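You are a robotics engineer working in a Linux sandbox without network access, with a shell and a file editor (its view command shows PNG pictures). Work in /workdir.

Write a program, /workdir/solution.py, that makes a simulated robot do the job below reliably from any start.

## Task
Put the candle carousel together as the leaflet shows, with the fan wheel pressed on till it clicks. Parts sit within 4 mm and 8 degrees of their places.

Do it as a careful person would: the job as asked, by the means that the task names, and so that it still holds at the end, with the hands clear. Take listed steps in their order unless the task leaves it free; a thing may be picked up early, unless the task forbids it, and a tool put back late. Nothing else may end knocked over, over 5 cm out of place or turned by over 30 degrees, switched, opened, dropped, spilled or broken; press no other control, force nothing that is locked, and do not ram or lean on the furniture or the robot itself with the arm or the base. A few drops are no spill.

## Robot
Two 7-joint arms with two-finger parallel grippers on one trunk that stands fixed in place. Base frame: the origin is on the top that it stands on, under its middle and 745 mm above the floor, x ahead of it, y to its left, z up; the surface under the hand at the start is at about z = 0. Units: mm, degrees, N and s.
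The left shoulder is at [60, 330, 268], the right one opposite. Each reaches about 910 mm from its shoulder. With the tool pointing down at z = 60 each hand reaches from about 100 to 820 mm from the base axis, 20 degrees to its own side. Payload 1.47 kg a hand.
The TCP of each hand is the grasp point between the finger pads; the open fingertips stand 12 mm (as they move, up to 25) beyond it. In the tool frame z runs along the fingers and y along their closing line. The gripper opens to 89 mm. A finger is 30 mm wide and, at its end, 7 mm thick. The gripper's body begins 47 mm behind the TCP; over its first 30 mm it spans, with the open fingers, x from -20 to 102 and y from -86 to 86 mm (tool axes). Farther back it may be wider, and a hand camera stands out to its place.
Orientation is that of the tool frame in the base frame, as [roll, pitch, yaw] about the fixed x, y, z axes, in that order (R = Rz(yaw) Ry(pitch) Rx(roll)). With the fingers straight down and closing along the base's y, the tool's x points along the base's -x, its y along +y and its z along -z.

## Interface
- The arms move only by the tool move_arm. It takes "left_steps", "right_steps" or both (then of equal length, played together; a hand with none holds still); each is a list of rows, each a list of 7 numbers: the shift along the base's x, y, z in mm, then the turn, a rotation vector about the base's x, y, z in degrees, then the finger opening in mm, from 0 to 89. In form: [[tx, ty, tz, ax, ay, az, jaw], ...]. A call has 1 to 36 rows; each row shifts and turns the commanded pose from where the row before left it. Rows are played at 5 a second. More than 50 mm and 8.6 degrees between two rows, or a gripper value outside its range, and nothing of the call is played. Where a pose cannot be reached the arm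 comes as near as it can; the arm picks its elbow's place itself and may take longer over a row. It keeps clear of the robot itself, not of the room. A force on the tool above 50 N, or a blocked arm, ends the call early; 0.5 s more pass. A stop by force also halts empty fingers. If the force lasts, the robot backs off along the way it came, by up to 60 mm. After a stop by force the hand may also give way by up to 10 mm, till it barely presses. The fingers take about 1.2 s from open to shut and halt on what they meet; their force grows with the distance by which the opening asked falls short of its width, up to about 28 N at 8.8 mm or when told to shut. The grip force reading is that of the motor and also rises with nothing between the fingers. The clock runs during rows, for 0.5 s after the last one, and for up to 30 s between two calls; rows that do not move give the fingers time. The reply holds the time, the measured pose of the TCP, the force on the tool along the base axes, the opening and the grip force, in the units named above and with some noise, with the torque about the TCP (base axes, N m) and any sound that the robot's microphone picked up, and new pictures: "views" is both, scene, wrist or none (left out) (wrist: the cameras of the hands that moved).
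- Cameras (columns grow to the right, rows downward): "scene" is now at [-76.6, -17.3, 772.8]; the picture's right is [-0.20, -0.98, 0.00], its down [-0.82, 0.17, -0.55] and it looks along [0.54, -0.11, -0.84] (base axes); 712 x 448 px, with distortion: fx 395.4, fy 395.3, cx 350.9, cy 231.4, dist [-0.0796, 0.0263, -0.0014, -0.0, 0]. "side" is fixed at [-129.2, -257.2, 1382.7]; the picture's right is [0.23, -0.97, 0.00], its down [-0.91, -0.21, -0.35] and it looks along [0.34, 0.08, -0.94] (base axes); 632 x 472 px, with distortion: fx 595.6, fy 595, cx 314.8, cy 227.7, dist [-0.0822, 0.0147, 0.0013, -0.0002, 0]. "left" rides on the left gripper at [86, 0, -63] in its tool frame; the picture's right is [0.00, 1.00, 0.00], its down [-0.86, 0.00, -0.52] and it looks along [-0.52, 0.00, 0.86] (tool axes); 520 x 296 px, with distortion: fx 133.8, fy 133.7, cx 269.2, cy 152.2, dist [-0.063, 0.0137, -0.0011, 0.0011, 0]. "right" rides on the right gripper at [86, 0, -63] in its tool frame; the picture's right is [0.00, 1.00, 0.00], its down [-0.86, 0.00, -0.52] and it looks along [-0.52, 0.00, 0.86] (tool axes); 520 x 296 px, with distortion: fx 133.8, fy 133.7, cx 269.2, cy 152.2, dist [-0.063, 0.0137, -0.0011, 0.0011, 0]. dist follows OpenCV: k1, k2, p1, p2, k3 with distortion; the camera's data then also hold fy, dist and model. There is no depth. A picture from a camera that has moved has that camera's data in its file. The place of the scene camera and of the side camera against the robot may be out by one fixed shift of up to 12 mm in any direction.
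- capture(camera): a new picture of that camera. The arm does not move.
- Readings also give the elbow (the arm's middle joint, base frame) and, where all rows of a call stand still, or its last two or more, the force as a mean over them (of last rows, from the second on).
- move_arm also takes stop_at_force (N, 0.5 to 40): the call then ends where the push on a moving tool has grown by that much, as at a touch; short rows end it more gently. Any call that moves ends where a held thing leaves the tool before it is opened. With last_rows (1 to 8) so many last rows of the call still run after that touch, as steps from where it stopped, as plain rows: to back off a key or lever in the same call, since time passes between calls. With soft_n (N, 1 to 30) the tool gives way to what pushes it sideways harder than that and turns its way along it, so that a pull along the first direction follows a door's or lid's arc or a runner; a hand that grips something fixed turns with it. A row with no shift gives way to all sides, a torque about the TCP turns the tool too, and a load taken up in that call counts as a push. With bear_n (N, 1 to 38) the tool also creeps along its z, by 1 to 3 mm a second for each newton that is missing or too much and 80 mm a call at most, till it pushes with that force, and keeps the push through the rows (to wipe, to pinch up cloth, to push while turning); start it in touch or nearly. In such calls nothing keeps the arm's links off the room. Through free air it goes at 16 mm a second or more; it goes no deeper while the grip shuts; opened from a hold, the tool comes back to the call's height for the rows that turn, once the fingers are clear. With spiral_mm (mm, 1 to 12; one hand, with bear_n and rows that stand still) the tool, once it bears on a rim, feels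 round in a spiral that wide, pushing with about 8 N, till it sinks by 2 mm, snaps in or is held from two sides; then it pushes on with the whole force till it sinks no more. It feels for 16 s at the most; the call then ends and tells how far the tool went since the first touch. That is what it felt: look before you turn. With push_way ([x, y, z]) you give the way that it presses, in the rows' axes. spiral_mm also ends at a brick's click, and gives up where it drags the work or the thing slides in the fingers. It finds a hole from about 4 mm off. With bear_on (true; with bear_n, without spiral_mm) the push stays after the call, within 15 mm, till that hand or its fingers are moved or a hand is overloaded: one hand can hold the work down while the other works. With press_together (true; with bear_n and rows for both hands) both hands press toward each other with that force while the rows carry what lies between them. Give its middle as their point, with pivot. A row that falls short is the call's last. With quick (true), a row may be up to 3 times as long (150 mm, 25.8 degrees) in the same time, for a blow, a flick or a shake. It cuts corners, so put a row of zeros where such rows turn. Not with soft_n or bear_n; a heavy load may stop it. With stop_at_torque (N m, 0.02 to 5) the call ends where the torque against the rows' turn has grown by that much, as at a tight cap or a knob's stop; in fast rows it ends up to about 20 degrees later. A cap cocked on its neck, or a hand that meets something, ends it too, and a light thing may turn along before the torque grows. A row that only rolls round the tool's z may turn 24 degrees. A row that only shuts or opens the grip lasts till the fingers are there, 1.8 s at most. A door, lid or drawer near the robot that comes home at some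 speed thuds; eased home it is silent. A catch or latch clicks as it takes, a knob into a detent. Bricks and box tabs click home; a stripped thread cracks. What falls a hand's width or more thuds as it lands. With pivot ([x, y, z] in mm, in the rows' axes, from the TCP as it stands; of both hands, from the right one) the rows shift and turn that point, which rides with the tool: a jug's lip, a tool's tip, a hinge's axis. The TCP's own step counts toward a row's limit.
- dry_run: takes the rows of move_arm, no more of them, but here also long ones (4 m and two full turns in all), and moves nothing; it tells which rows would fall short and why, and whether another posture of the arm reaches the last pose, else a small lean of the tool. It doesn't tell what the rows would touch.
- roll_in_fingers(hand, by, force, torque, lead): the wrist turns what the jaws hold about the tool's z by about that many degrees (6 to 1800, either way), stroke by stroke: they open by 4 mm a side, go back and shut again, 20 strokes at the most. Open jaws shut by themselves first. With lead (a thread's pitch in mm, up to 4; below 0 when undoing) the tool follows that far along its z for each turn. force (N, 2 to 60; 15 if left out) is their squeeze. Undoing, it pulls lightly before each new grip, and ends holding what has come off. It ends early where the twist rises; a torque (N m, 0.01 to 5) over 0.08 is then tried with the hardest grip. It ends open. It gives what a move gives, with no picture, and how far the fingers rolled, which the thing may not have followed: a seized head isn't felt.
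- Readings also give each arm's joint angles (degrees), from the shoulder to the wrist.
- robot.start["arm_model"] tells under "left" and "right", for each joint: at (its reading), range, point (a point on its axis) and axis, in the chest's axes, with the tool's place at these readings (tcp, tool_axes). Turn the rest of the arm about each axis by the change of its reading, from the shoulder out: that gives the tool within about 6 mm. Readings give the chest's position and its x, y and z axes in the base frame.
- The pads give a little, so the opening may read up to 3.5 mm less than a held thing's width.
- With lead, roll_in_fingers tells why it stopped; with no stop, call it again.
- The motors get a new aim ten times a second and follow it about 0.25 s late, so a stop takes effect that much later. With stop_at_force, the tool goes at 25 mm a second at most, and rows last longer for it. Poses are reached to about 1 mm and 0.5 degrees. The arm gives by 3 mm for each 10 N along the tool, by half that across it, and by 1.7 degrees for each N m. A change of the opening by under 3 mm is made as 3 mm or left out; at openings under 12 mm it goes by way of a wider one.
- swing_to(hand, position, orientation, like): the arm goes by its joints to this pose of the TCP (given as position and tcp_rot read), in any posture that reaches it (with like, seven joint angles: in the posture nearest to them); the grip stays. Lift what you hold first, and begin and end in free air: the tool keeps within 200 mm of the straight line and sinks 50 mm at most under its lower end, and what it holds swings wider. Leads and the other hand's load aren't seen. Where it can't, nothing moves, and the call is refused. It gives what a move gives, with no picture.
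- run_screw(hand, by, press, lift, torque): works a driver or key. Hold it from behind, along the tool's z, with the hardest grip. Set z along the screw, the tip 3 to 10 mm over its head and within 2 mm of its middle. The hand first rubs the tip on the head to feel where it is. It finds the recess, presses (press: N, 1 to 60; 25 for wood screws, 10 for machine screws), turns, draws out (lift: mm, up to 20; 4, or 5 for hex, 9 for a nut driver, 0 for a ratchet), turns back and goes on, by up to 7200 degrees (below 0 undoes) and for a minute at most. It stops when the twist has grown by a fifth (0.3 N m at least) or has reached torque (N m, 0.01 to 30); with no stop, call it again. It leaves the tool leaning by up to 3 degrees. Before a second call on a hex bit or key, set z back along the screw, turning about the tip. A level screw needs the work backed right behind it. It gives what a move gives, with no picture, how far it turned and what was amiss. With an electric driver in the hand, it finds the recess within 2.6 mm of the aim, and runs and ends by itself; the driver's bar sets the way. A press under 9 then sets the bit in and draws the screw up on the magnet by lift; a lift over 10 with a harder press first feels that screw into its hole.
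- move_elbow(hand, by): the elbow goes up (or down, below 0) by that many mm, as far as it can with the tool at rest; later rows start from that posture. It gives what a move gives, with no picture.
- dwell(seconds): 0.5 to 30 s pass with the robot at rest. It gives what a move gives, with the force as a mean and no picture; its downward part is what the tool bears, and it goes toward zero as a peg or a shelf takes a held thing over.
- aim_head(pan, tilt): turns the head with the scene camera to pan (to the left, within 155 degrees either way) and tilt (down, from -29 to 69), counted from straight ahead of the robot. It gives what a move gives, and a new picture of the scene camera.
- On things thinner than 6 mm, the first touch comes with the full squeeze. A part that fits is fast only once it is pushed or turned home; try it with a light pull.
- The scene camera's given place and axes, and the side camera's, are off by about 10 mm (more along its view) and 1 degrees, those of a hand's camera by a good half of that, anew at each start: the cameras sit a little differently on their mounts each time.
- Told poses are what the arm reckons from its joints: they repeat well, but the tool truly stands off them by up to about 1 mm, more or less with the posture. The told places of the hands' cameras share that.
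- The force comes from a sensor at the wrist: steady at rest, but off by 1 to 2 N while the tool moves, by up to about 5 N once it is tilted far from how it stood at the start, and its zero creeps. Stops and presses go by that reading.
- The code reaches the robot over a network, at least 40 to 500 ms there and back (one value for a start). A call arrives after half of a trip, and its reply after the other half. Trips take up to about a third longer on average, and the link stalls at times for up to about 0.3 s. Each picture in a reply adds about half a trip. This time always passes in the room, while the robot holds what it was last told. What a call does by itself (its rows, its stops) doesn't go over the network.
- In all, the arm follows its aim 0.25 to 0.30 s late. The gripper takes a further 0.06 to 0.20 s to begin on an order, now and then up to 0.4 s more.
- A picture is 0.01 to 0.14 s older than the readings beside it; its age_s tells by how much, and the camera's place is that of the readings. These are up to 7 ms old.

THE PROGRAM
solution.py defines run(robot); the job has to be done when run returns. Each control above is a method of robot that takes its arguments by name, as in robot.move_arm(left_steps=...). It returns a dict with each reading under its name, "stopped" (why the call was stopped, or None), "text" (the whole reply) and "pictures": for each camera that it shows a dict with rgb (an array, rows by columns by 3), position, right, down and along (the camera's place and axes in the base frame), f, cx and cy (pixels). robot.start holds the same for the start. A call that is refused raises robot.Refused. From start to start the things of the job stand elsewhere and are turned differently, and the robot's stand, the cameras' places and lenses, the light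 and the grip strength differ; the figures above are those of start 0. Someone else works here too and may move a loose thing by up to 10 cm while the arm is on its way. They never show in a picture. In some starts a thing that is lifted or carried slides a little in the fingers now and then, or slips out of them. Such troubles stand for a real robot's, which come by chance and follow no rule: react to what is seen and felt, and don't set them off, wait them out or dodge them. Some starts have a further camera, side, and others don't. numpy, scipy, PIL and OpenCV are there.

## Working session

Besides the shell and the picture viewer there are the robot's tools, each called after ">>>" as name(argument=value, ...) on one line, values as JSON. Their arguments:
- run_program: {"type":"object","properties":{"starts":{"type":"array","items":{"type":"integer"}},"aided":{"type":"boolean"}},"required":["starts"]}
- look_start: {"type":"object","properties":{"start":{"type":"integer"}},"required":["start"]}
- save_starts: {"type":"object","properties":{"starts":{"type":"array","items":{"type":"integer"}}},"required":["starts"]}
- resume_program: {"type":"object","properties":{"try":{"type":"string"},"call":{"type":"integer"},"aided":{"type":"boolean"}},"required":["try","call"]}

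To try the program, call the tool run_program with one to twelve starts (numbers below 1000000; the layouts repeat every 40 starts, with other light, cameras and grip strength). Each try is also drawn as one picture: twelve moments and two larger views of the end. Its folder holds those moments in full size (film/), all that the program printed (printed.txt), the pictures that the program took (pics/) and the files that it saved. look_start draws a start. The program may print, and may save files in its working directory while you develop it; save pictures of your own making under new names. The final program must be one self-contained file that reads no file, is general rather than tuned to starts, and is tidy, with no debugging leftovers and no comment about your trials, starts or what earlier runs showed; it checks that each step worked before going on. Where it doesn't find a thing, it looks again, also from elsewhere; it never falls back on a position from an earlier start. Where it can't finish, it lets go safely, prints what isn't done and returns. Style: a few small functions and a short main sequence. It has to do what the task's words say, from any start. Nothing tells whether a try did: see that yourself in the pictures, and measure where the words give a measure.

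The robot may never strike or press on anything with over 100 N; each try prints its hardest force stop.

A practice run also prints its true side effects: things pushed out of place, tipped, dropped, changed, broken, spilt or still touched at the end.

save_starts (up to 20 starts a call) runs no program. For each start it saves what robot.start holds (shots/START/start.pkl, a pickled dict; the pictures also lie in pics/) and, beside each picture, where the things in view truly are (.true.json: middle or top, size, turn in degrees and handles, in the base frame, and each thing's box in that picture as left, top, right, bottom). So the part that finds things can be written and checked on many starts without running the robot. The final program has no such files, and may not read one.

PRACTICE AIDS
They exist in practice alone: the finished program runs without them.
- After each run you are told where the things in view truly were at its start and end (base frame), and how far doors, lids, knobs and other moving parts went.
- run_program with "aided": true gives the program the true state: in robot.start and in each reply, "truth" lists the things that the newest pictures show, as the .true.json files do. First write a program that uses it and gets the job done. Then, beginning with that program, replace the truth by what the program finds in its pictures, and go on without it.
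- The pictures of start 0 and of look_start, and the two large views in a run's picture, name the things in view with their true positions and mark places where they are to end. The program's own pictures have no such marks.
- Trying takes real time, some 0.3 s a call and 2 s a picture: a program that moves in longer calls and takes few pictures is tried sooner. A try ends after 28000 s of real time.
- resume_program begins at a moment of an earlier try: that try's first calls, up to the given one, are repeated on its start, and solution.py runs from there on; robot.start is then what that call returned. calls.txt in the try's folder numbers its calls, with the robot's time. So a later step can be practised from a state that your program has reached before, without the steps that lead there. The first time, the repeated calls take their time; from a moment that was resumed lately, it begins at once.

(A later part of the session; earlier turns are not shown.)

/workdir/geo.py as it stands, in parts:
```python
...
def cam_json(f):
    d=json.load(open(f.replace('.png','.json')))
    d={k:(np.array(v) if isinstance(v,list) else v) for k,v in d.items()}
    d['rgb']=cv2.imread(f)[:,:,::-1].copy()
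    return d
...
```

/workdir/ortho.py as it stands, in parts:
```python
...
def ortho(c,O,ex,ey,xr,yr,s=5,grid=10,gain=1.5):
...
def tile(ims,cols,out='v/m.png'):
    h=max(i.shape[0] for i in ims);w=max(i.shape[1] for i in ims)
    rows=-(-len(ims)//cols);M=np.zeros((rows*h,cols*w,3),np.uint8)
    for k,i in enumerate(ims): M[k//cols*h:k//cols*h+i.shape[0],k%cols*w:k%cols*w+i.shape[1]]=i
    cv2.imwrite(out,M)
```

View /workdir/v/m.png

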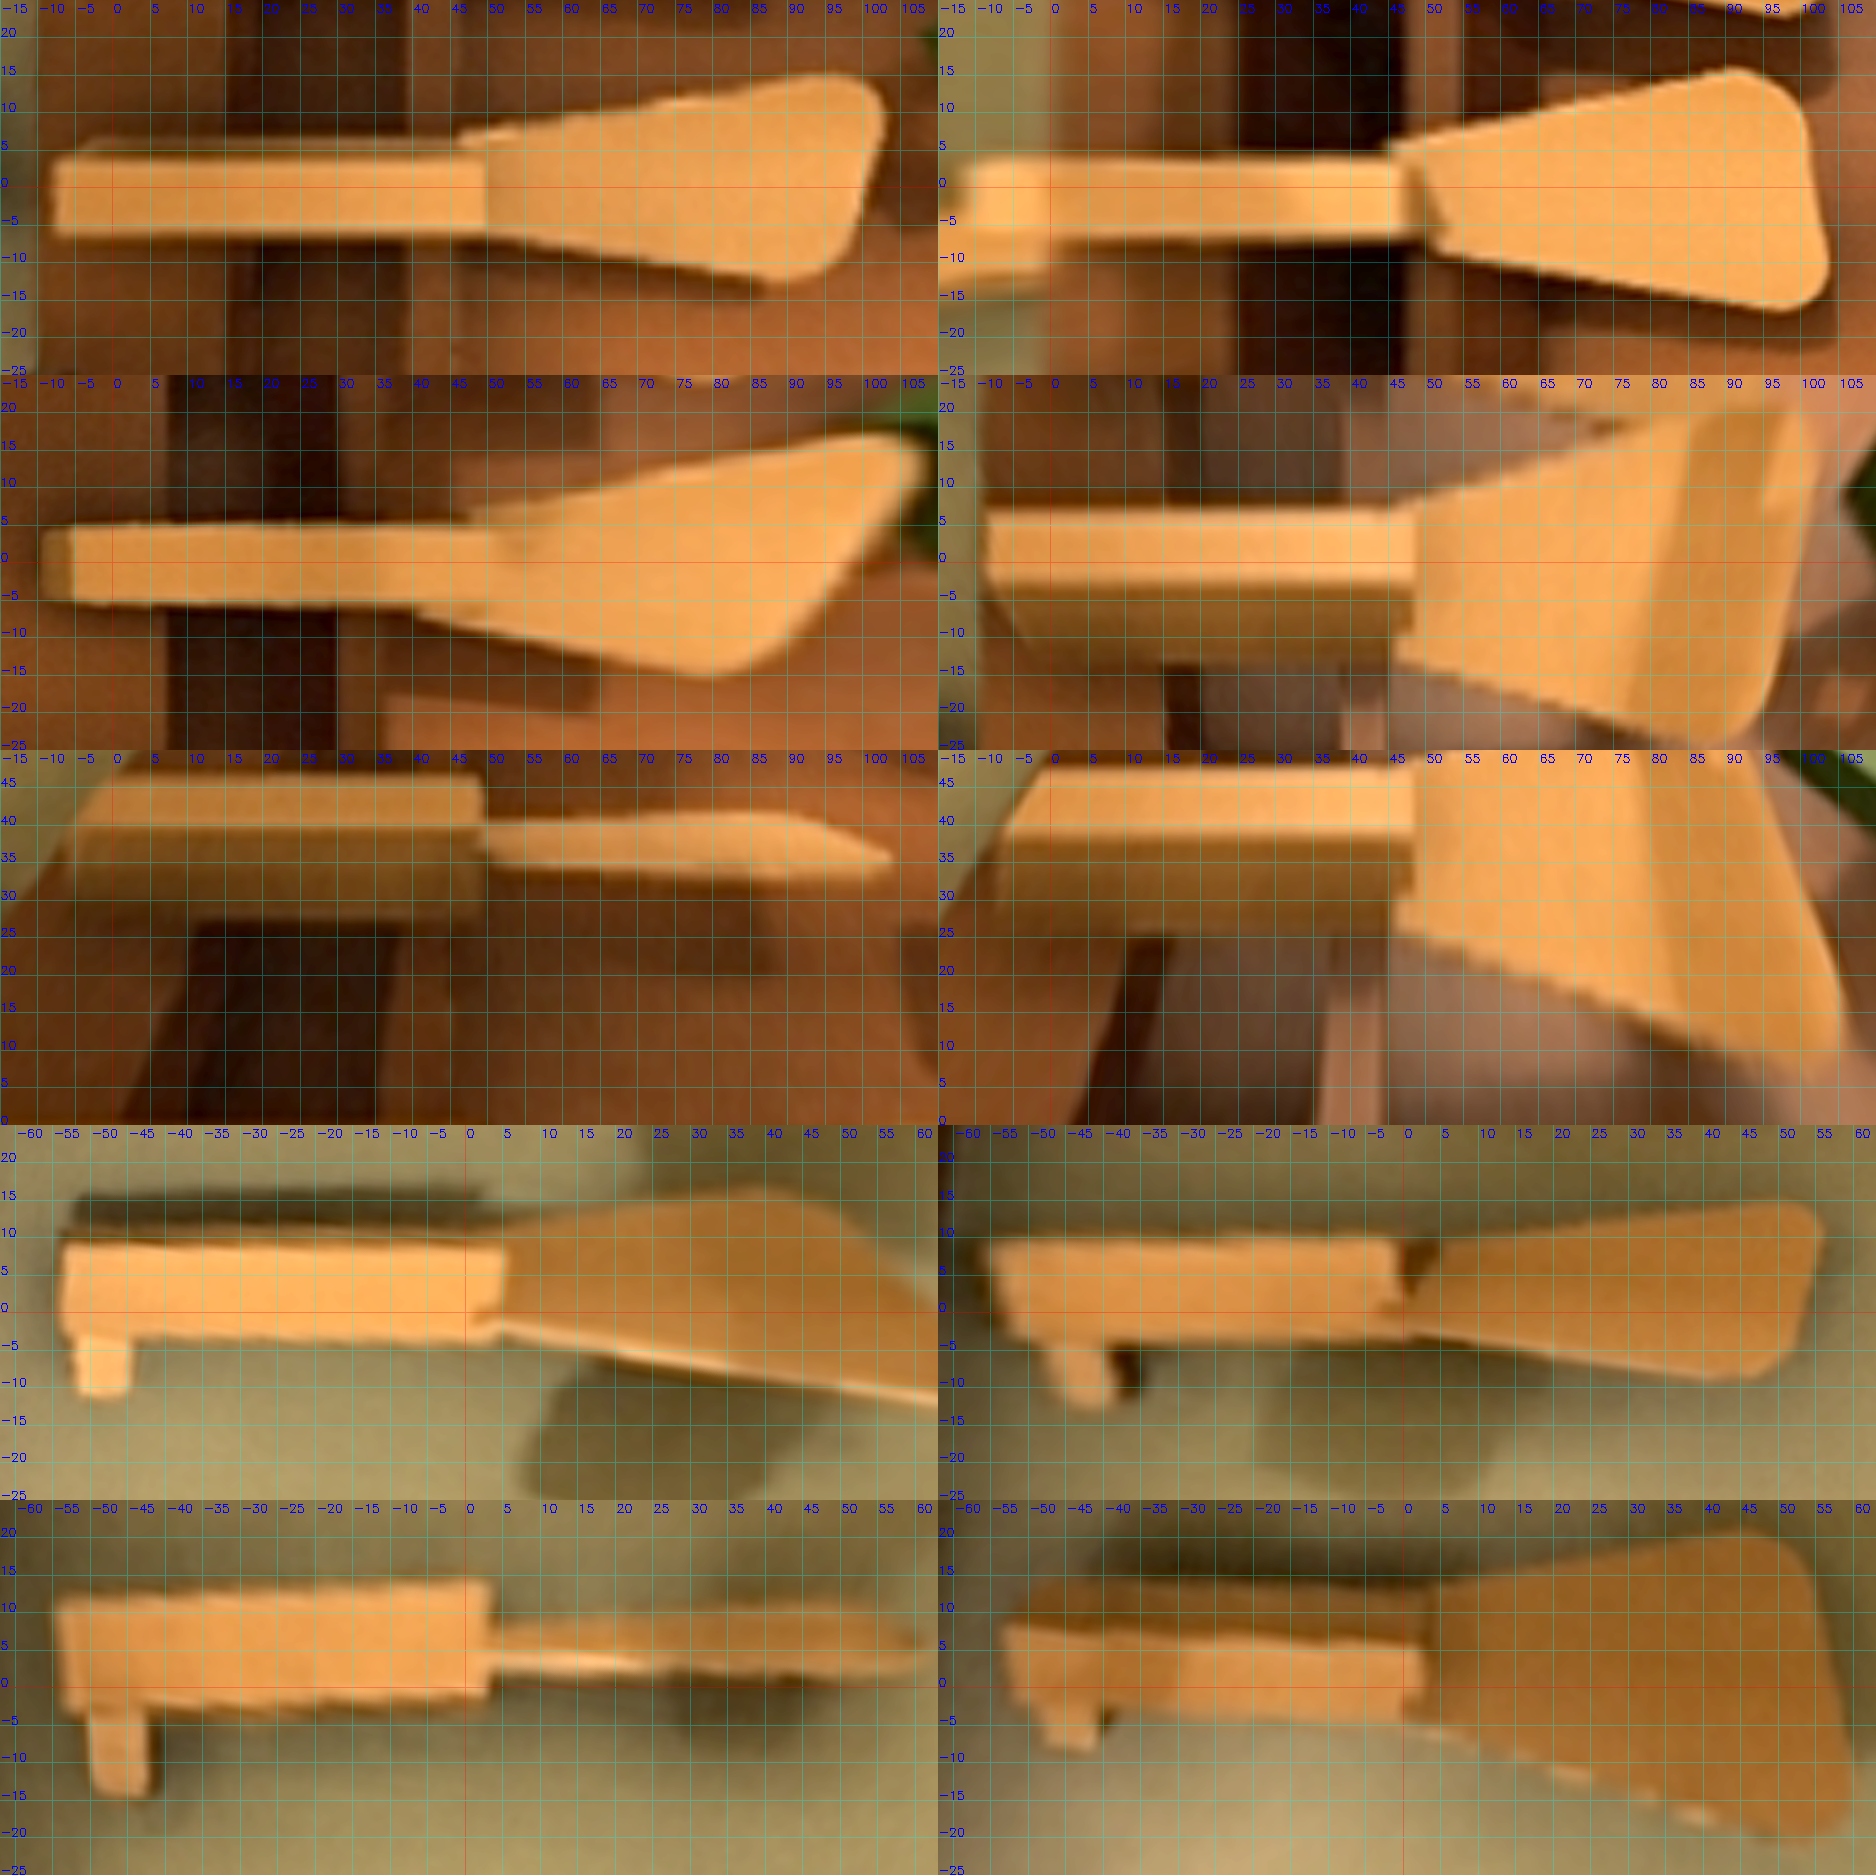

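```bash
cd /workdir && ls && cat base0.py kin0.py && cat geo.py cal0.py cal1.py ortho.py mont.py dump.py
```

```text
base0.py
cal0.py
cal0_left.npy
cal0_right.npy
cal1.py
cal1_left.npy
cal1_right.npy
dump.py
e1.py
e2.py
e3.py
e4.py
e5.py
geo.py
kin0.py
mont.py
ortho.py
pics
runs
shots
solution.py
start0
survey.py
t.py
v
import numpy as np, cv2, pickle
from scipy.spatial.transform import Rotation as Rot
DOWN=np.diag([-1.,1,-1])
def rz(a): return Rot.from_euler('z',a,degrees=True).as_matrix()
def ry(a): return Rot.from_euler('y',a,degrees=True).as_matrix()
def rx(a): return Rot.from_euler('x',a,degrees=True).as_matrix()
CAM=np.array([86.,0,-63]); ALONG=np.array([-.518,0,.855])
LOG=[]
def ori(yaw,pitch=0,roll=0): return rz(yaw)@ry(-pitch)@rx(roll)@DOWN
class Arm:
    def __init__(s,robot,side):
        s.r,s.side=robot,side; s.read(robot.start); s.jaw=min(89,round(s.width)); s.cp,s.cR=s.p,s.R
    def read(s,rep):
        s.rep=rep; s.p=np.array(rep[s.side+'_position'],float)
        s.R=Rot.from_euler('xyz',rep[s.side+'_tcp_rot'],degrees=True).as_matrix()
        s.width=rep[s.side+'_gripper_width']; s.F=np.array(rep[s.side+'_wrist_force']); s.q=rep[s.side+'_joint angles']
    def rows(s,rows,**kw):
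        rep=s.r.move_arm(**{s.side+'_steps':rows},**kw); s.read(rep)
        for r in rows: s.cp=s.cp+r[:3]; s.cR=Rot.from_rotvec(r[3:6],degrees=True).as_matrix()@s.cR
        extra=[l for l in rep['text'].split('\n') if not l.startswith(('left_','right_','chest','head pan','clock','left joints','right joints','truth'))]
        if extra: print('  TEXT',extra)
        if rep['stopped'] or np.linalg.norm(s.p-s.cp)>6:
            print('  SYNC',s.side,np.round(s.cp,1),s.p,rep['stopped']); s.cp,s.cR=s.p,s.R
        return rep
    def go(s,p,R=None,jaw=None,step=45,still=0,**kw):
        R=s.cR if R is None else R
        if jaw is not None: s.jaw=jaw
        d=np.array(p,float)-s.cp; a=Rot.from_matrix(R@s.cR.T).as_rotvec(degrees=True)
        n=int(max(1,np.ceil(np.linalg.norm(d)/step),np.ceil(np.linalg.norm(a)/8)))
        return s.rows([[*map(float,d/n),*map(float,a/n),float(s.jaw)]]*n+[[0.]*6+[float(s.jaw)]]*still,**kw)
    def grip(s,jaw):
        s.jaw=jaw; s.rows([[0.]*6+[float(jaw)]]*3); print('grip',s.side,jaw,s.width,s.rep[s.side+'_gripper_force'],s.F)
    def psi(s,p,R):
        az=np.degrees(np.arctan2(p[1]-(330 if s.side=='left' else -330),p[0]-60))
        return (np.degrees(np.arctan2(-R[0,1],R[1,1]))-az)%360,az
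    def hop(s,p,R,safe=260):
        p=np.array(p,float); s.go([*s.cp[:2],max(s.cp[2],safe)])
        a,az=s.psi(s.cp,s.cR); b,bz=s.psi(p,R); top=np.array([*p[:2],max(p[2],safe)])
        if abs(a+az-b-bz)>120: s.go((s.cp+top)/2,ori((a+b+az+bz)/2))
        s.go(top,R)
    def snap(s,tag,cam=None):
        rep=s.r.capture(camera=cam or s.side); pic=rep['pictures'][cam or s.side]
        LOG.append(dict(tag=tag,cam=cam or s.side,pic=pic,state={k:v for k,v in s.r.dwell(seconds=.5).items() if k not in('pictures','text')}))
    def shot(s,tag,p,R,**kw):
        rep=s.go(p,R,still=2,views='wrist',**kw)
        LOG.append(dict(tag=tag,cam=s.side,pic=rep['pictures'][s.side],state={k:v for k,v in rep.items() if k not in('pictures','text')}))
    def view(s,tag,t,dist,R,safe=None):
        p=np.array(t,float)-dist*R@ALONG-R@CAM
        if safe: s.hop(p,R,safe)
        s.shot(tag,p,R); print(tag,s.p,(s.p-s.cp).round(1),Rot.from_matrix(s.R@s.cR.T).as_rotvec(degrees=True).round(2),s.q)
def run(robot):
    try: main(robot)
    finally: pickle.dump(LOG,open('log.pkl','wb'))
from scipy.optimize import least_squares
class Kin:
    def __init__(s,start,side):
        m=start['arm_model'][side]; s.side=side
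        s.at=np.array(m['at']); s.lim=np.array(m['range']); o=np.array(start['chest position'])
        s.pt=np.array(m['point'])+o; s.ax=np.array(m['axis']); s.ax/=np.linalg.norm(s.ax,axis=1)[:,None]
        s.tcp=np.array(m['tcp'])+o; s.R0=np.array(m['tool_axes']).T
    def fk(s,q):
        T=Rot.from_rotvec(s.ax*np.radians(q-s.at)[:,None]).as_matrix()
        R,t=np.eye(3),np.zeros(3); P,A=[],[]
        for i in range(7):
            P.append(R@s.pt[i]+t); A.append(R@s.ax[i]); t=t+R@(s.pt[i]-T[i]@s.pt[i]); R=R@T[i]
        return R@s.tcp+t,R@s.R0,np.array(P),np.array(A)
    def ik(s,p,R):
        sg=1 if s.side=='right' else -1
        w=p-150*R[:,2]-s.pt[0]; az=np.degrees(np.arctan2(w[1],w[0]))
        psi=(np.degrees(np.arctan2(-R[0,1],R[1,1]))-az)%360
        best=None
        for q5,q6 in ((0,60),(60,50),(-60,50),(0,-30)):
            q=np.array([sg*az,-10,0,120,q5,q6,sg*(180-psi)*.9])
            def f(q):
                a,B,_,_=s.fk(q)
                return np.r_[a-p,Rot.from_matrix(B@R.T).as_rotvec()*300,q[2]*.01,q[4]*.003,np.maximum(0,abs(q-s.lim.mean(1))-(np.diff(s.lim)[:,0]/2-25))*.08]
            r=least_squares(f,q,bounds=(s.lim[:,0]+3,s.lim[:,1]-3),max_nfev=60,x_scale=1)
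            if best is None or r.cost<best.cost-.01: best=r
        return best.x,best.cost
def swing(A,p,R):
    p=np.array(p,float); q,c=A.kin.ik(p,R)
    t=A.rep['clock']
    try:
        rep=A.r.swing_to(hand=A.side,position=p.tolist(),orientation=Rot.from_matrix(R).as_euler('xyz',degrees=True).tolist(),like=q.tolist())
    except A.r.Refused as e:
        print('REFUSED',A.side,p,q.round(),e); raise
    A.read(rep); A.cp,A.cR=p,R
    print('swing',A.side,p.round(),(A.p-p).round(1),q.round(),np.round(A.q),round(c,2),rep['stopped'],[l for l in rep['text'].split('\n') if not l.startswith(('left_','right_','chest','head pan','clock','left joints','right joints','truth'))])
def servo(A,p,R,n=3):
    A.go(p,R)
    for k in range(n):
        e=np.array(p)-A.p
        if np.abs(e).max()<.25: break
        A.go(A.cp+e*.8,Rot.from_matrix(R@A.R.T).as_matrix()@A.cR)
import numpy as np, cv2, json, pickle
def cam_json(f):
    d=json.load(open(f.replace('.png','.json')))
    d={k:(np.array(v) if isinstance(v,list) else v) for k,v in d.items()}
    d['rgb']=cv2.imread(f)[:,:,::-1].copy()
    return d
def K(c): return np.array([[c['f'],0,c['cx']],[0,c['fy'],c['cy']],[0,0,1.]])
def Rm(c): return np.array([c['right'],c['down'],c['along']])
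def ray(c,uv):
    uv=np.array(uv,float).reshape(-1,1,2)
    n=cv2.undistortPointsIter(uv,K(c),np.array(c['dist']),None,None,(3,50,1e-9)).reshape(-1,2)
    d=np.c_[n,np.ones(len(n))]@Rm(c)
    return d/np.linalg.norm(d,axis=1)[:,None]
def onz(c,uv,z):
    d=ray(c,uv); return c['position']+d*((z-c['position'][2])/d[:,2])[:,None]
def proj(c,P):
    P=(np.array(P,float).reshape(-1,3)-c['position'])@Rm(c).T
    x,y=P[:,0]/P[:,2],P[:,1]/P[:,2]; k1,k2,p1,p2,k3=c['dist']; r=x*x+y*y; s=1+k1*r+k2*r*r
    return np.c_[c['f']*(x*s+2*p1*x*y+p2*(r+2*x*x))+c['cx'],c['fy']*(y*s+p1*(r+2*y*y)+2*p2*x*y)+c['cy']]
def tri(obs):
    A=np.zeros((3,3));b=np.zeros(3)
    for c,uv in obs:
        d=ray(c,uv)[0];M=np.eye(3)-np.outer(d,d);A+=M;b+=M@c['position']
    return np.linalg.solve(A,b)
from geo import *
from scipy.optimize import least_squares
from scipy.spatial.transform import Rotation as Rot
import glob
P='runs/005_start0/pics/'
def holes(c):
    im=c['rgb'].astype(np.float32); g=im[:,:,0]
    bg=cv2.morphologyEx(g,cv2.MORPH_CLOSE,cv2.getStructuringElement(cv2.MORPH_ELLIPSE,(31,31)))
    d=1-g/bg; n,lab,st,ce=cv2.connectedComponentsWithStats(((d>.5)&(bg>90)).astype(np.uint8))
    out=[]
    for i in range(1,n):
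        if 4<st[i,4]<500:
            m=cv2.dilate((lab==i).astype(np.uint8),np.ones((3,3)))>0
            w=np.clip((d[m]-.25)/.4,0,1); y,x=np.nonzero(m); out.append([x@w/w.sum(),y@w/w.sum(),w.sum()])
    return np.array(out)
def corr(c,x):
    R=Rm(c); R2=Rot.from_rotvec(x[3:6]).as_matrix().T@R
    return dict(c,position=c['position']+x[:3]@R,right=R2[0],down=R2[1],along=R2[2])
if __name__=='__main__':
  for side,ids in (('right',[5,9,13,17,21,25]),('left',[89,93,97,101,104,108])):
    C=[cam_json(P+'%03d_%s.png'%(i,side)) for i in ids]; H=[holes(c) for c in C]
    a=np.radians(2+np.array([0,120,240]))
    X=np.r_[[[0,0]],60*np.c_[np.cos(a),np.sin(a)],-84*np.c_[np.cos(a),np.sin(a)]]+[324,-53]; X=np.c_[X,np.full(7,18)]
    x=np.r_[np.zeros(6),X.ravel()]
    for it,tol in enumerate([22,10,4,3]):
        obs=[]
        for k,c in enumerate(C):
            uv=proj(corr(c,x),x[6:].reshape(-1,3))
            for j in range(7):
                dd=np.linalg.norm(H[k][:,:2]-uv[j],axis=1)
                if dd.min()<tol: obs.append((k,j,H[k][dd.argmin()]))
        f=lambda x:np.concatenate([proj(corr(C[k],x),x[6:].reshape(-1,3)[j])[0]-h[:2] for k,j,h in obs])
        r=least_squares(f,x,loss='soft_l1',f_scale=.5); x=r.x
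    print(side,len(obs),np.sqrt(np.mean(r.fun**2)),x[:3].round(2),np.degrees(x[3:6]).round(2))
    X=x[6:].reshape(-1,3); print(X.round(2)); print(np.linalg.norm((X-X[0])[:,:2],axis=1).round(2),np.degrees(np.arctan2((X-X[0])[:,1],(X-X[0])[:,0])).round(1))
    for j in range(7):
        print(j,[round(2*np.sqrt(h[2]/np.pi/abs(np.linalg.det(np.array([proj(corr(C[k],x),X[j]+e)[0]-proj(corr(C[k],x),X[j])[0] for e in np.eye(3)[:2]])))),1) for k,jj,h in obs if jj==j])
    for k in range(6): print(k,np.round([r.fun.reshape(-1,2)[i] for i,o in enumerate(obs) if o[0]==k],1).tolist())
    np.save('cal0_'+side,x[:6])
from cal0 import *
import sys
L=pickle.load(open('runs/006_start0/log.pkl','rb'))
for side in ('right','left'):
    C=[e['pic'] for e in L if e['tag']=='cal' and e['cam']==side]; H=[holes(c) for c in C]
    a=np.radians(2+np.array([0,120,240]))
    def pts(x):
        a=x[9]+np.radians([0,120,240]); u=np.c_[np.cos(a),np.sin(a)]
        return np.c_[np.r_[[[0,0]],x[10]*u,-x[11]*u],[0,0,0,0,x[12],x[12],x[12]]]+x[6:9]
    x=np.r_[np.load('cal0_'+side+'.npy'),324,-53,18,.035,62,81,0]
    for it,tol in enumerate([6,3,1.5]):
        obs=[]
        for k,c in enumerate(C):
            uv=proj(corr(c,x),pts(x))
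            for j in range(7):
                dd=np.linalg.norm(H[k][:,:2]-uv[j],axis=1)
                if dd.min()<tol: obs.append((k,j,H[k][dd.argmin()]))
        f=lambda x:np.concatenate([proj(corr(C[k],x),pts(x)[j])[0]-h[:2] for k,j,h in obs])
        r=least_squares(f,x,loss='soft_l1',f_scale=.3); x=r.x
    print(side,len(obs),np.sqrt(np.mean(r.fun**2)),x[:3].round(2),np.degrees(x[3:6]).round(2),x[6:].round(3))
    print('  sd',(np.sqrt(np.diag(np.linalg.inv(r.jac.T@r.jac)))*.25*np.r_[1,1,1,57,57,57,1,1,1,57,1,1,1]).round(2))
    for k in range(len(C)): print(k,np.round(np.mean([r.fun.reshape(-1,2)[i] for i,o in enumerate(obs) if o[0]==k],0),2))
    np.save('cal1_'+side,x[:6])
from cal0 import *
def ortho(c,O,ex,ey,xr,yr,s=5,grid=10,gain=1.5):
    xs=np.arange(xr[0],xr[1],1/s); ys=np.arange(yr[1],yr[0],-1/s)
    X,Y=np.meshgrid(xs,ys); P=np.array(O)+X.reshape(-1,1)*ex+Y.reshape(-1,1)*np.array(ey)
    uv=proj(c,P).astype(np.float32).reshape(*X.shape,2)
    im=cv2.remap(c['rgb'][:,:,::-1].copy(),uv[...,0],uv[...,1],cv2.INTER_CUBIC)
    im=np.clip(255*(im/255.*gain)**.8,0,255).astype(np.uint8); o=im.copy()
    for x in range(-(-xr[0]//grid)*grid,xr[1],grid):
        u=int((x-xr[0])*s); cv2.line(o,(u,0),(u,len(ys)),(255,255,0) if x else (0,0,255),1)
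    for y in range(-(-yr[0]//grid)*grid,yr[1],grid):
        v=int((yr[1]-y)*s); cv2.line(o,(0,v),(len(xs),v),(255,255,0) if y else (0,0,255),1)
    im=cv2.addWeighted(im,.7,o,.3,0)
    for x in range(-(-xr[0]//grid)*grid,xr[1],grid*(1 if s*grid>35 else 2)): cv2.putText(im,str(x),(int((x-xr[0])*s)+1,12),0,.4,(255,0,0),1)
    for y in range(-(-yr[0]//grid)*grid,yr[1],grid*(1 if s*grid>25 else 2)): cv2.putText(im,str(y),(0,int((yr[1]-y)*s)-1),0,.4,(255,0,0),1)
    return im
def tile(ims,cols,out='v/m.png'):
    h=max(i.shape[0] for i in ims);w=max(i.shape[1] for i in ims)
    rows=-(-len(ims)//cols);M=np.zeros((rows*h,cols*w,3),np.uint8)
    for k,i in enumerate(ims): M[k//cols*h:k//cols*h+i.shape[0],k%cols*w:k%cols*w+i.shape[1]]=i
    cv2.imwrite(out,M)
import sys,cv2,numpy as np
# mont.py out cols scale [--rot] [--crop x0,y0,x1,y1] files
a=sys.argv[1:]; out,cols,sc=a[0],int(a[1]),float(a[2]); a=a[3:]
rot=False;crop=None;gain=1
while a[0].startswith('--'):
    if a[0]=='--rot': rot=True;a=a[1:]
    elif a[0]=='--crop': crop=list(map(int,a[1].split(',')));a=a[2:]
    elif a[0]=='--gain': gain=float(a[1]);a=a[2:]
ims=[]
for f in a:
    im=cv2.imread(f)
    if crop: im=im[crop[1]:crop[3],crop[0]:crop[2]]
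    if rot: im=im[::-1,::-1]
    im=np.clip(im*gain,0,255).astype(np.uint8)
    im=cv2.resize(im,None,fx=sc,fy=sc,interpolation=cv2.INTER_CUBIC)
    cv2.putText(im,f.split('/')[-1][:-4],(4,16),0,.55,(0,255,255),1)
    ims.append(im)
h=max(i.shape[0] for i in ims);w=max(i.shape[1] for i in ims)
rows=-(-len(ims)//cols);M=np.zeros((rows*h,cols*w,3),np.uint8)
for k,i in enumerate(ims): M[k//cols*h:k//cols*h+i.shape[0],k%cols*w:k%cols*w+i.shape[1]]=i
cv2.imwrite(out,M)
import pickle,sys,cv2,os,glob
for f in glob.glob('v/l*.png'): os.remove(f)
for i,e in enumerate(pickle.load(open(sys.argv[1],'rb'))):
    cv2.imwrite('v/l%03d_%s_%s.png'%(i,e['tag'],e['cam'][0]),e['pic']['rgb'][:,:,::-1])
```

View /workdir/start0/pics/000_scene.png

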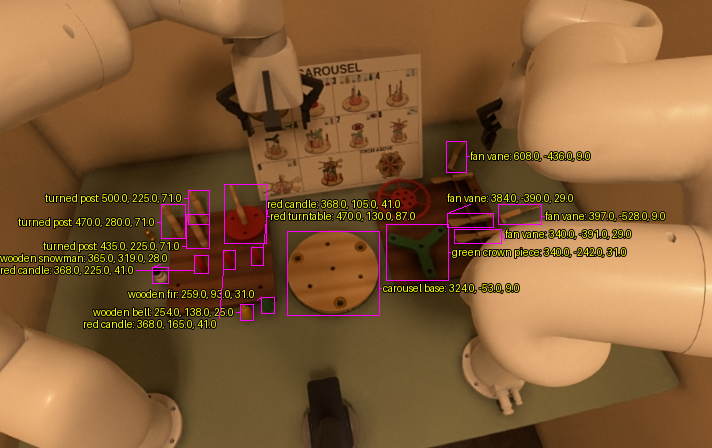

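```bash
cd /workdir && cat e5.py && python dump.py runs/008_start40/log.pkl && ls v/l0* && python mont.py v/m.png 3 1.2 --rot --gain 1.3 v/l00[0-8]*.png; ls runs runs/005_start0/pics/*.png | tr '\n' ' '
```

```text
def pick(A,p,R,open_,close,safe=260):
    p=np.array(p,float); swing(A,[*(p-60*R[:,2])[:2],safe],R); A.go(p-60*R[:,2],jaw=open_); servo(A,p,R); A.grip(close); A.go([*p[:2],safe])
def push(A,p,f,n=1,**kw):
    A.go(p,stop_at_force=f,**kw); A.r.dwell(seconds=.5); print('push',A.p,'want',np.round(p,1),A.F)
def steps(A,n,d):
    for k in range(n):
        A.rows([[0,0,-d,0,0,0,float(A.jaw)]]+[[0,0,0,0,0,0,float(A.jaw)]]*2); print('   ',A.p,A.F,A.rep[A.side+'_moment'])
        if A.F[2]>10: break
def main(robot):
    L,R=Arm(robot,'left'),Arm(robot,'right')
    L.kin,R.kin=Kin(robot.start,'left'),Kin(robot.start,'right')
    swing(R,[350,-350,330],ori(180))
    B=np.array([323.8,-54.8,0])
    pick(L,[470,129,140],ori(90),30,0)
    swing(L,B+[0,0,200],ori(90))
    swing(R,[324,-190,130],ori(90,35)); R.view('tt',B+[0,0,90],190,ori(90,40)); 
    servo(L,B+[0,0,155],ori(90)); R.view('tt',B+[0,0,35],170,ori(90,35))
    steps(L,14,1.5); L.grip(30); L.go(B+[0,0,260]); swing(L,[330,330,300],ori(90))
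    for yaw,pitch,d,z in [(90,35,150,50),(90,45,200,110)]: R.view('tt',B+[0,0,z],d,ori(yaw,pitch))
    for yaw in (90,180,250):
        Rv=ori(yaw,0); t=B+[0,0,30]; p=t-235*Rv@ALONG-Rv@CAM; swing(R,[*p[:2],260],Rv); R.view('tt',t,235,Rv)
    swing(R,[400,-330,260],ori(90,30)); R.view('wh',[464,-248,40],135,ori(90,25))
    R.go([400,-390,200]); swing(R,[384,-405,200],ori(90))
    pick(R,[384,-419,57],ori(90),20,0)
    for nm,Rh in (('v1',ori(90)),('v2',ori(0)@rz(0)),('v3',ori(180)),('v4',ori(270))):
        if nm=='v2': continue
        swing(R,[380,-130,330],Rh)
        if nm=='v1': swing(L,[380,80,330],ori(270,45))
        L.view(nm,[380,-130,300],190,ori(270,59)); R.shot(nm,R.cp,R.cR)
v/l000_tt_r.png
v/l001_tt_r.png
v/l002_tt_r.png
v/l003_tt_r.png
v/l004_tt_r.png
v/l005_tt_r.png
v/l006_tt_r.png
v/l007_wh_r.png
v/l008_v1_l.png
v/l009_v1_r.png
v/l010_v3_l.png
v/l011_v3_r.png
v/l012_v4_l.png
v/l013_v4_r.png
runs/005_start0/pics/000_left.png runs/005_start0/pics/000_right.png runs/005_start0/pics/000_scene.png runs/005_start0/pics/000_side.png runs/005_start0/pics/005_right.png runs/005_start0/pics/009_right.png runs/005_start0/pics/013_right.png runs/005_start0/pics/017_right.png runs/005_start0/pics/021_right.png runs/005_start0/pics/025_right.png runs/005_start0/pics/029_right.png runs/005_start0/pics/033_right.png runs/005_start0/pics/037_right.png runs/005_start0/pics/041_right.png runs/005_start0/pics/045_right.png runs/005_start0/pics/049_right.png runs/005_start0/pics/053_right.png runs/005_start0/pics/057_right.png runs/005_start0/pics/061_right.png runs/005_start0/pics/065_right.png runs/005_start0/pics/069_right.png runs/005_start0/pics/072_right.png runs/005_start0/pics/076_right.png runs/005_start0/pics/080_right.png runs/005_start0/pics/084_right.png runs/005_start0/pics/089_left.png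 runs/005_start0/pics/093_left.png runs/005_start0/pics/097_left.png runs/005_start0/pics/101_left.png runs/005_start0/pics/104_left.png runs/005_start0/pics/108_left.png runs/005_start0/pics/112_left.png runs/005_start0/pics/115_left.png runs/005_start0/pics/120_left.png runs/005_start0/pics/125_left.png runs/005_start0/pics/128_left.png runs/005_start0/pics/132_left.png runs/005_start0/pics/136_left.png runs/005_start0/pics/139_left.png runs/005_start0/pics/144_left.png runs/005_start0/pics/149_left.png runs/005_start0/pics/153_left.png runs/005_start0/pics/158_left.png  runs: 002_start1 004_start0 005_start0 006_start0 007_start0 008_start0 008_start40 
```

View /workdir/v/m.png

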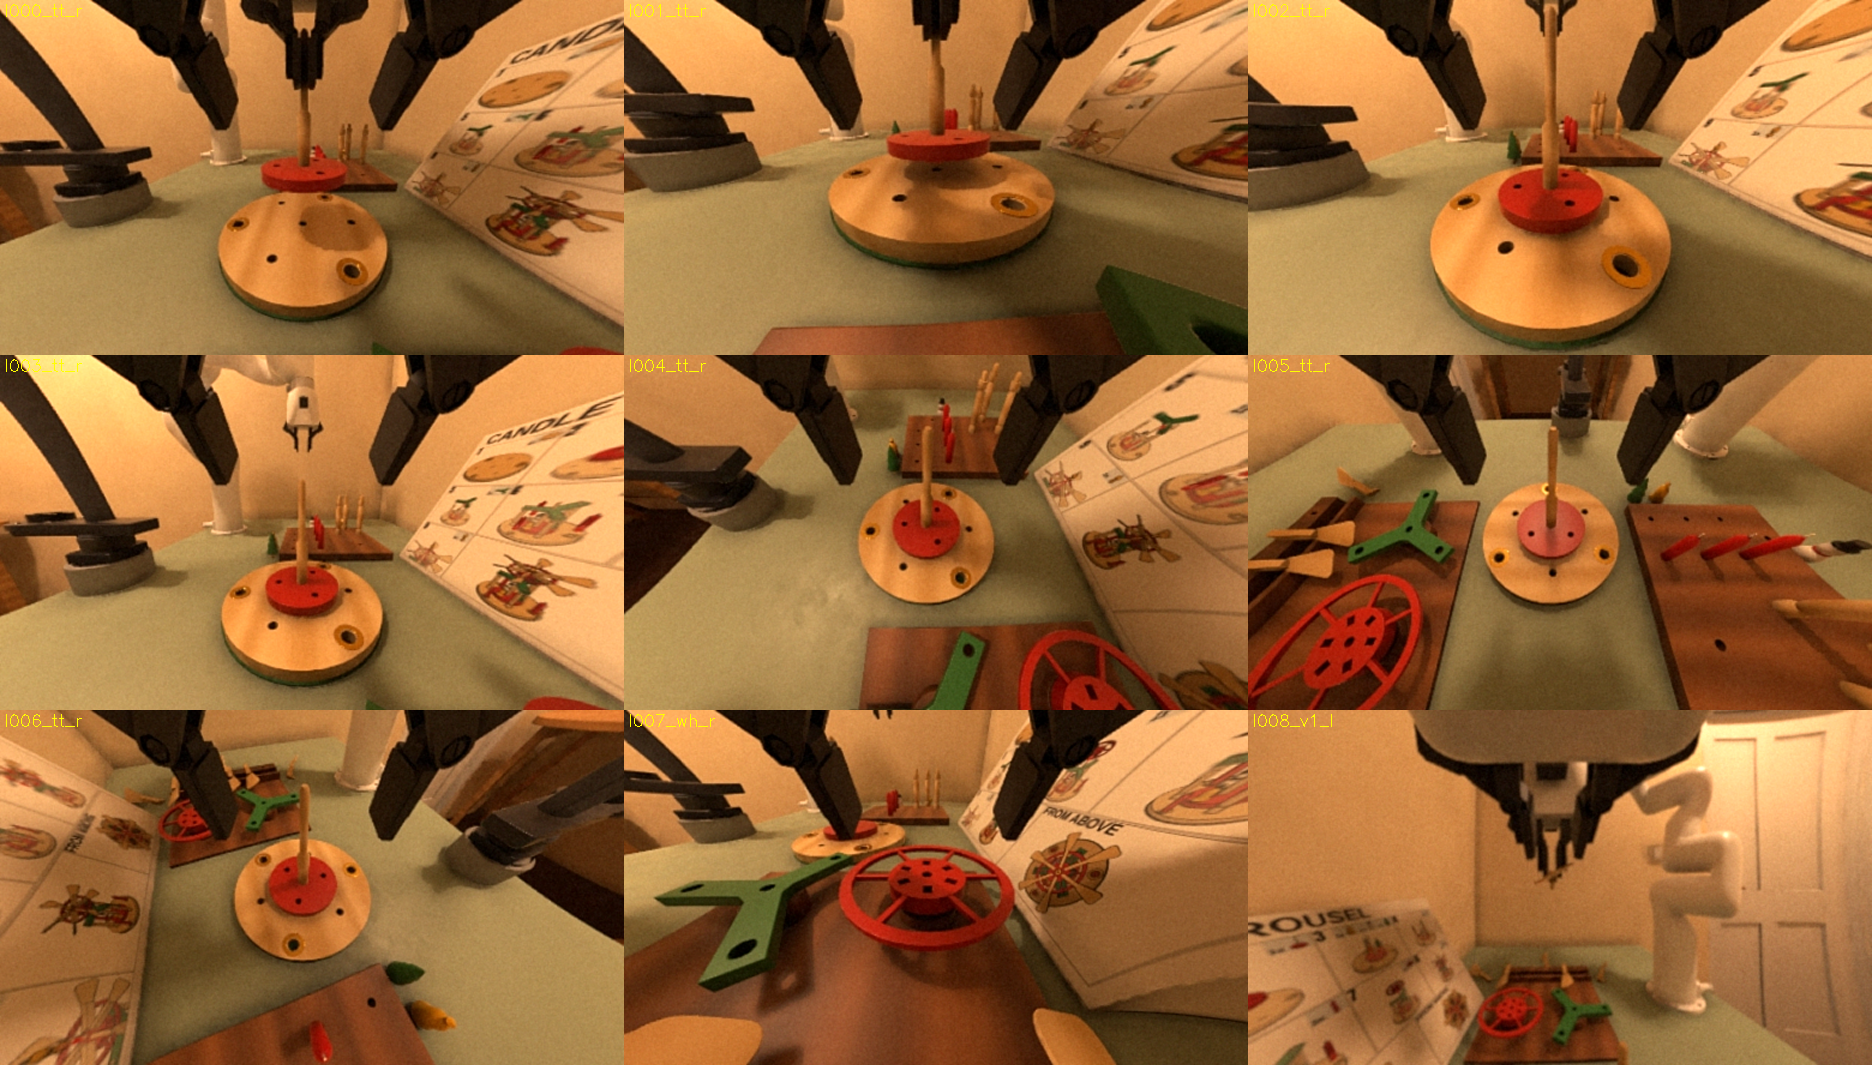

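```bash
cd /workdir && ls shots/1 shots/1/pics && cat > t.py <<'E'
from ortho import *
ims=[]
for s in range(40):
    c=cam_json(f'shots/{s}/pics/000_scene.png')
    im=ortho(c,[0,0,0],np.array([0,-1.,0]),[1,0,0],(-700,700),(50,900),s=.27,grid=100,gain=1.3)
    cv2.putText(im,str(s),(170,220),0,.7,(0,255,255),2)
    ims.append(im)
tile(ims,5)
E
python t.py
```

```text
shots/1:
pics
start.pkl

shots/1/pics:
000_left.json
000_left.png
000_left.true.json
000_right.json
000_right.png
000_right.true.json
000_scene.json
000_scene.png
000_scene.true.json
000_side.json
000_side.png
000_side.true.json
```

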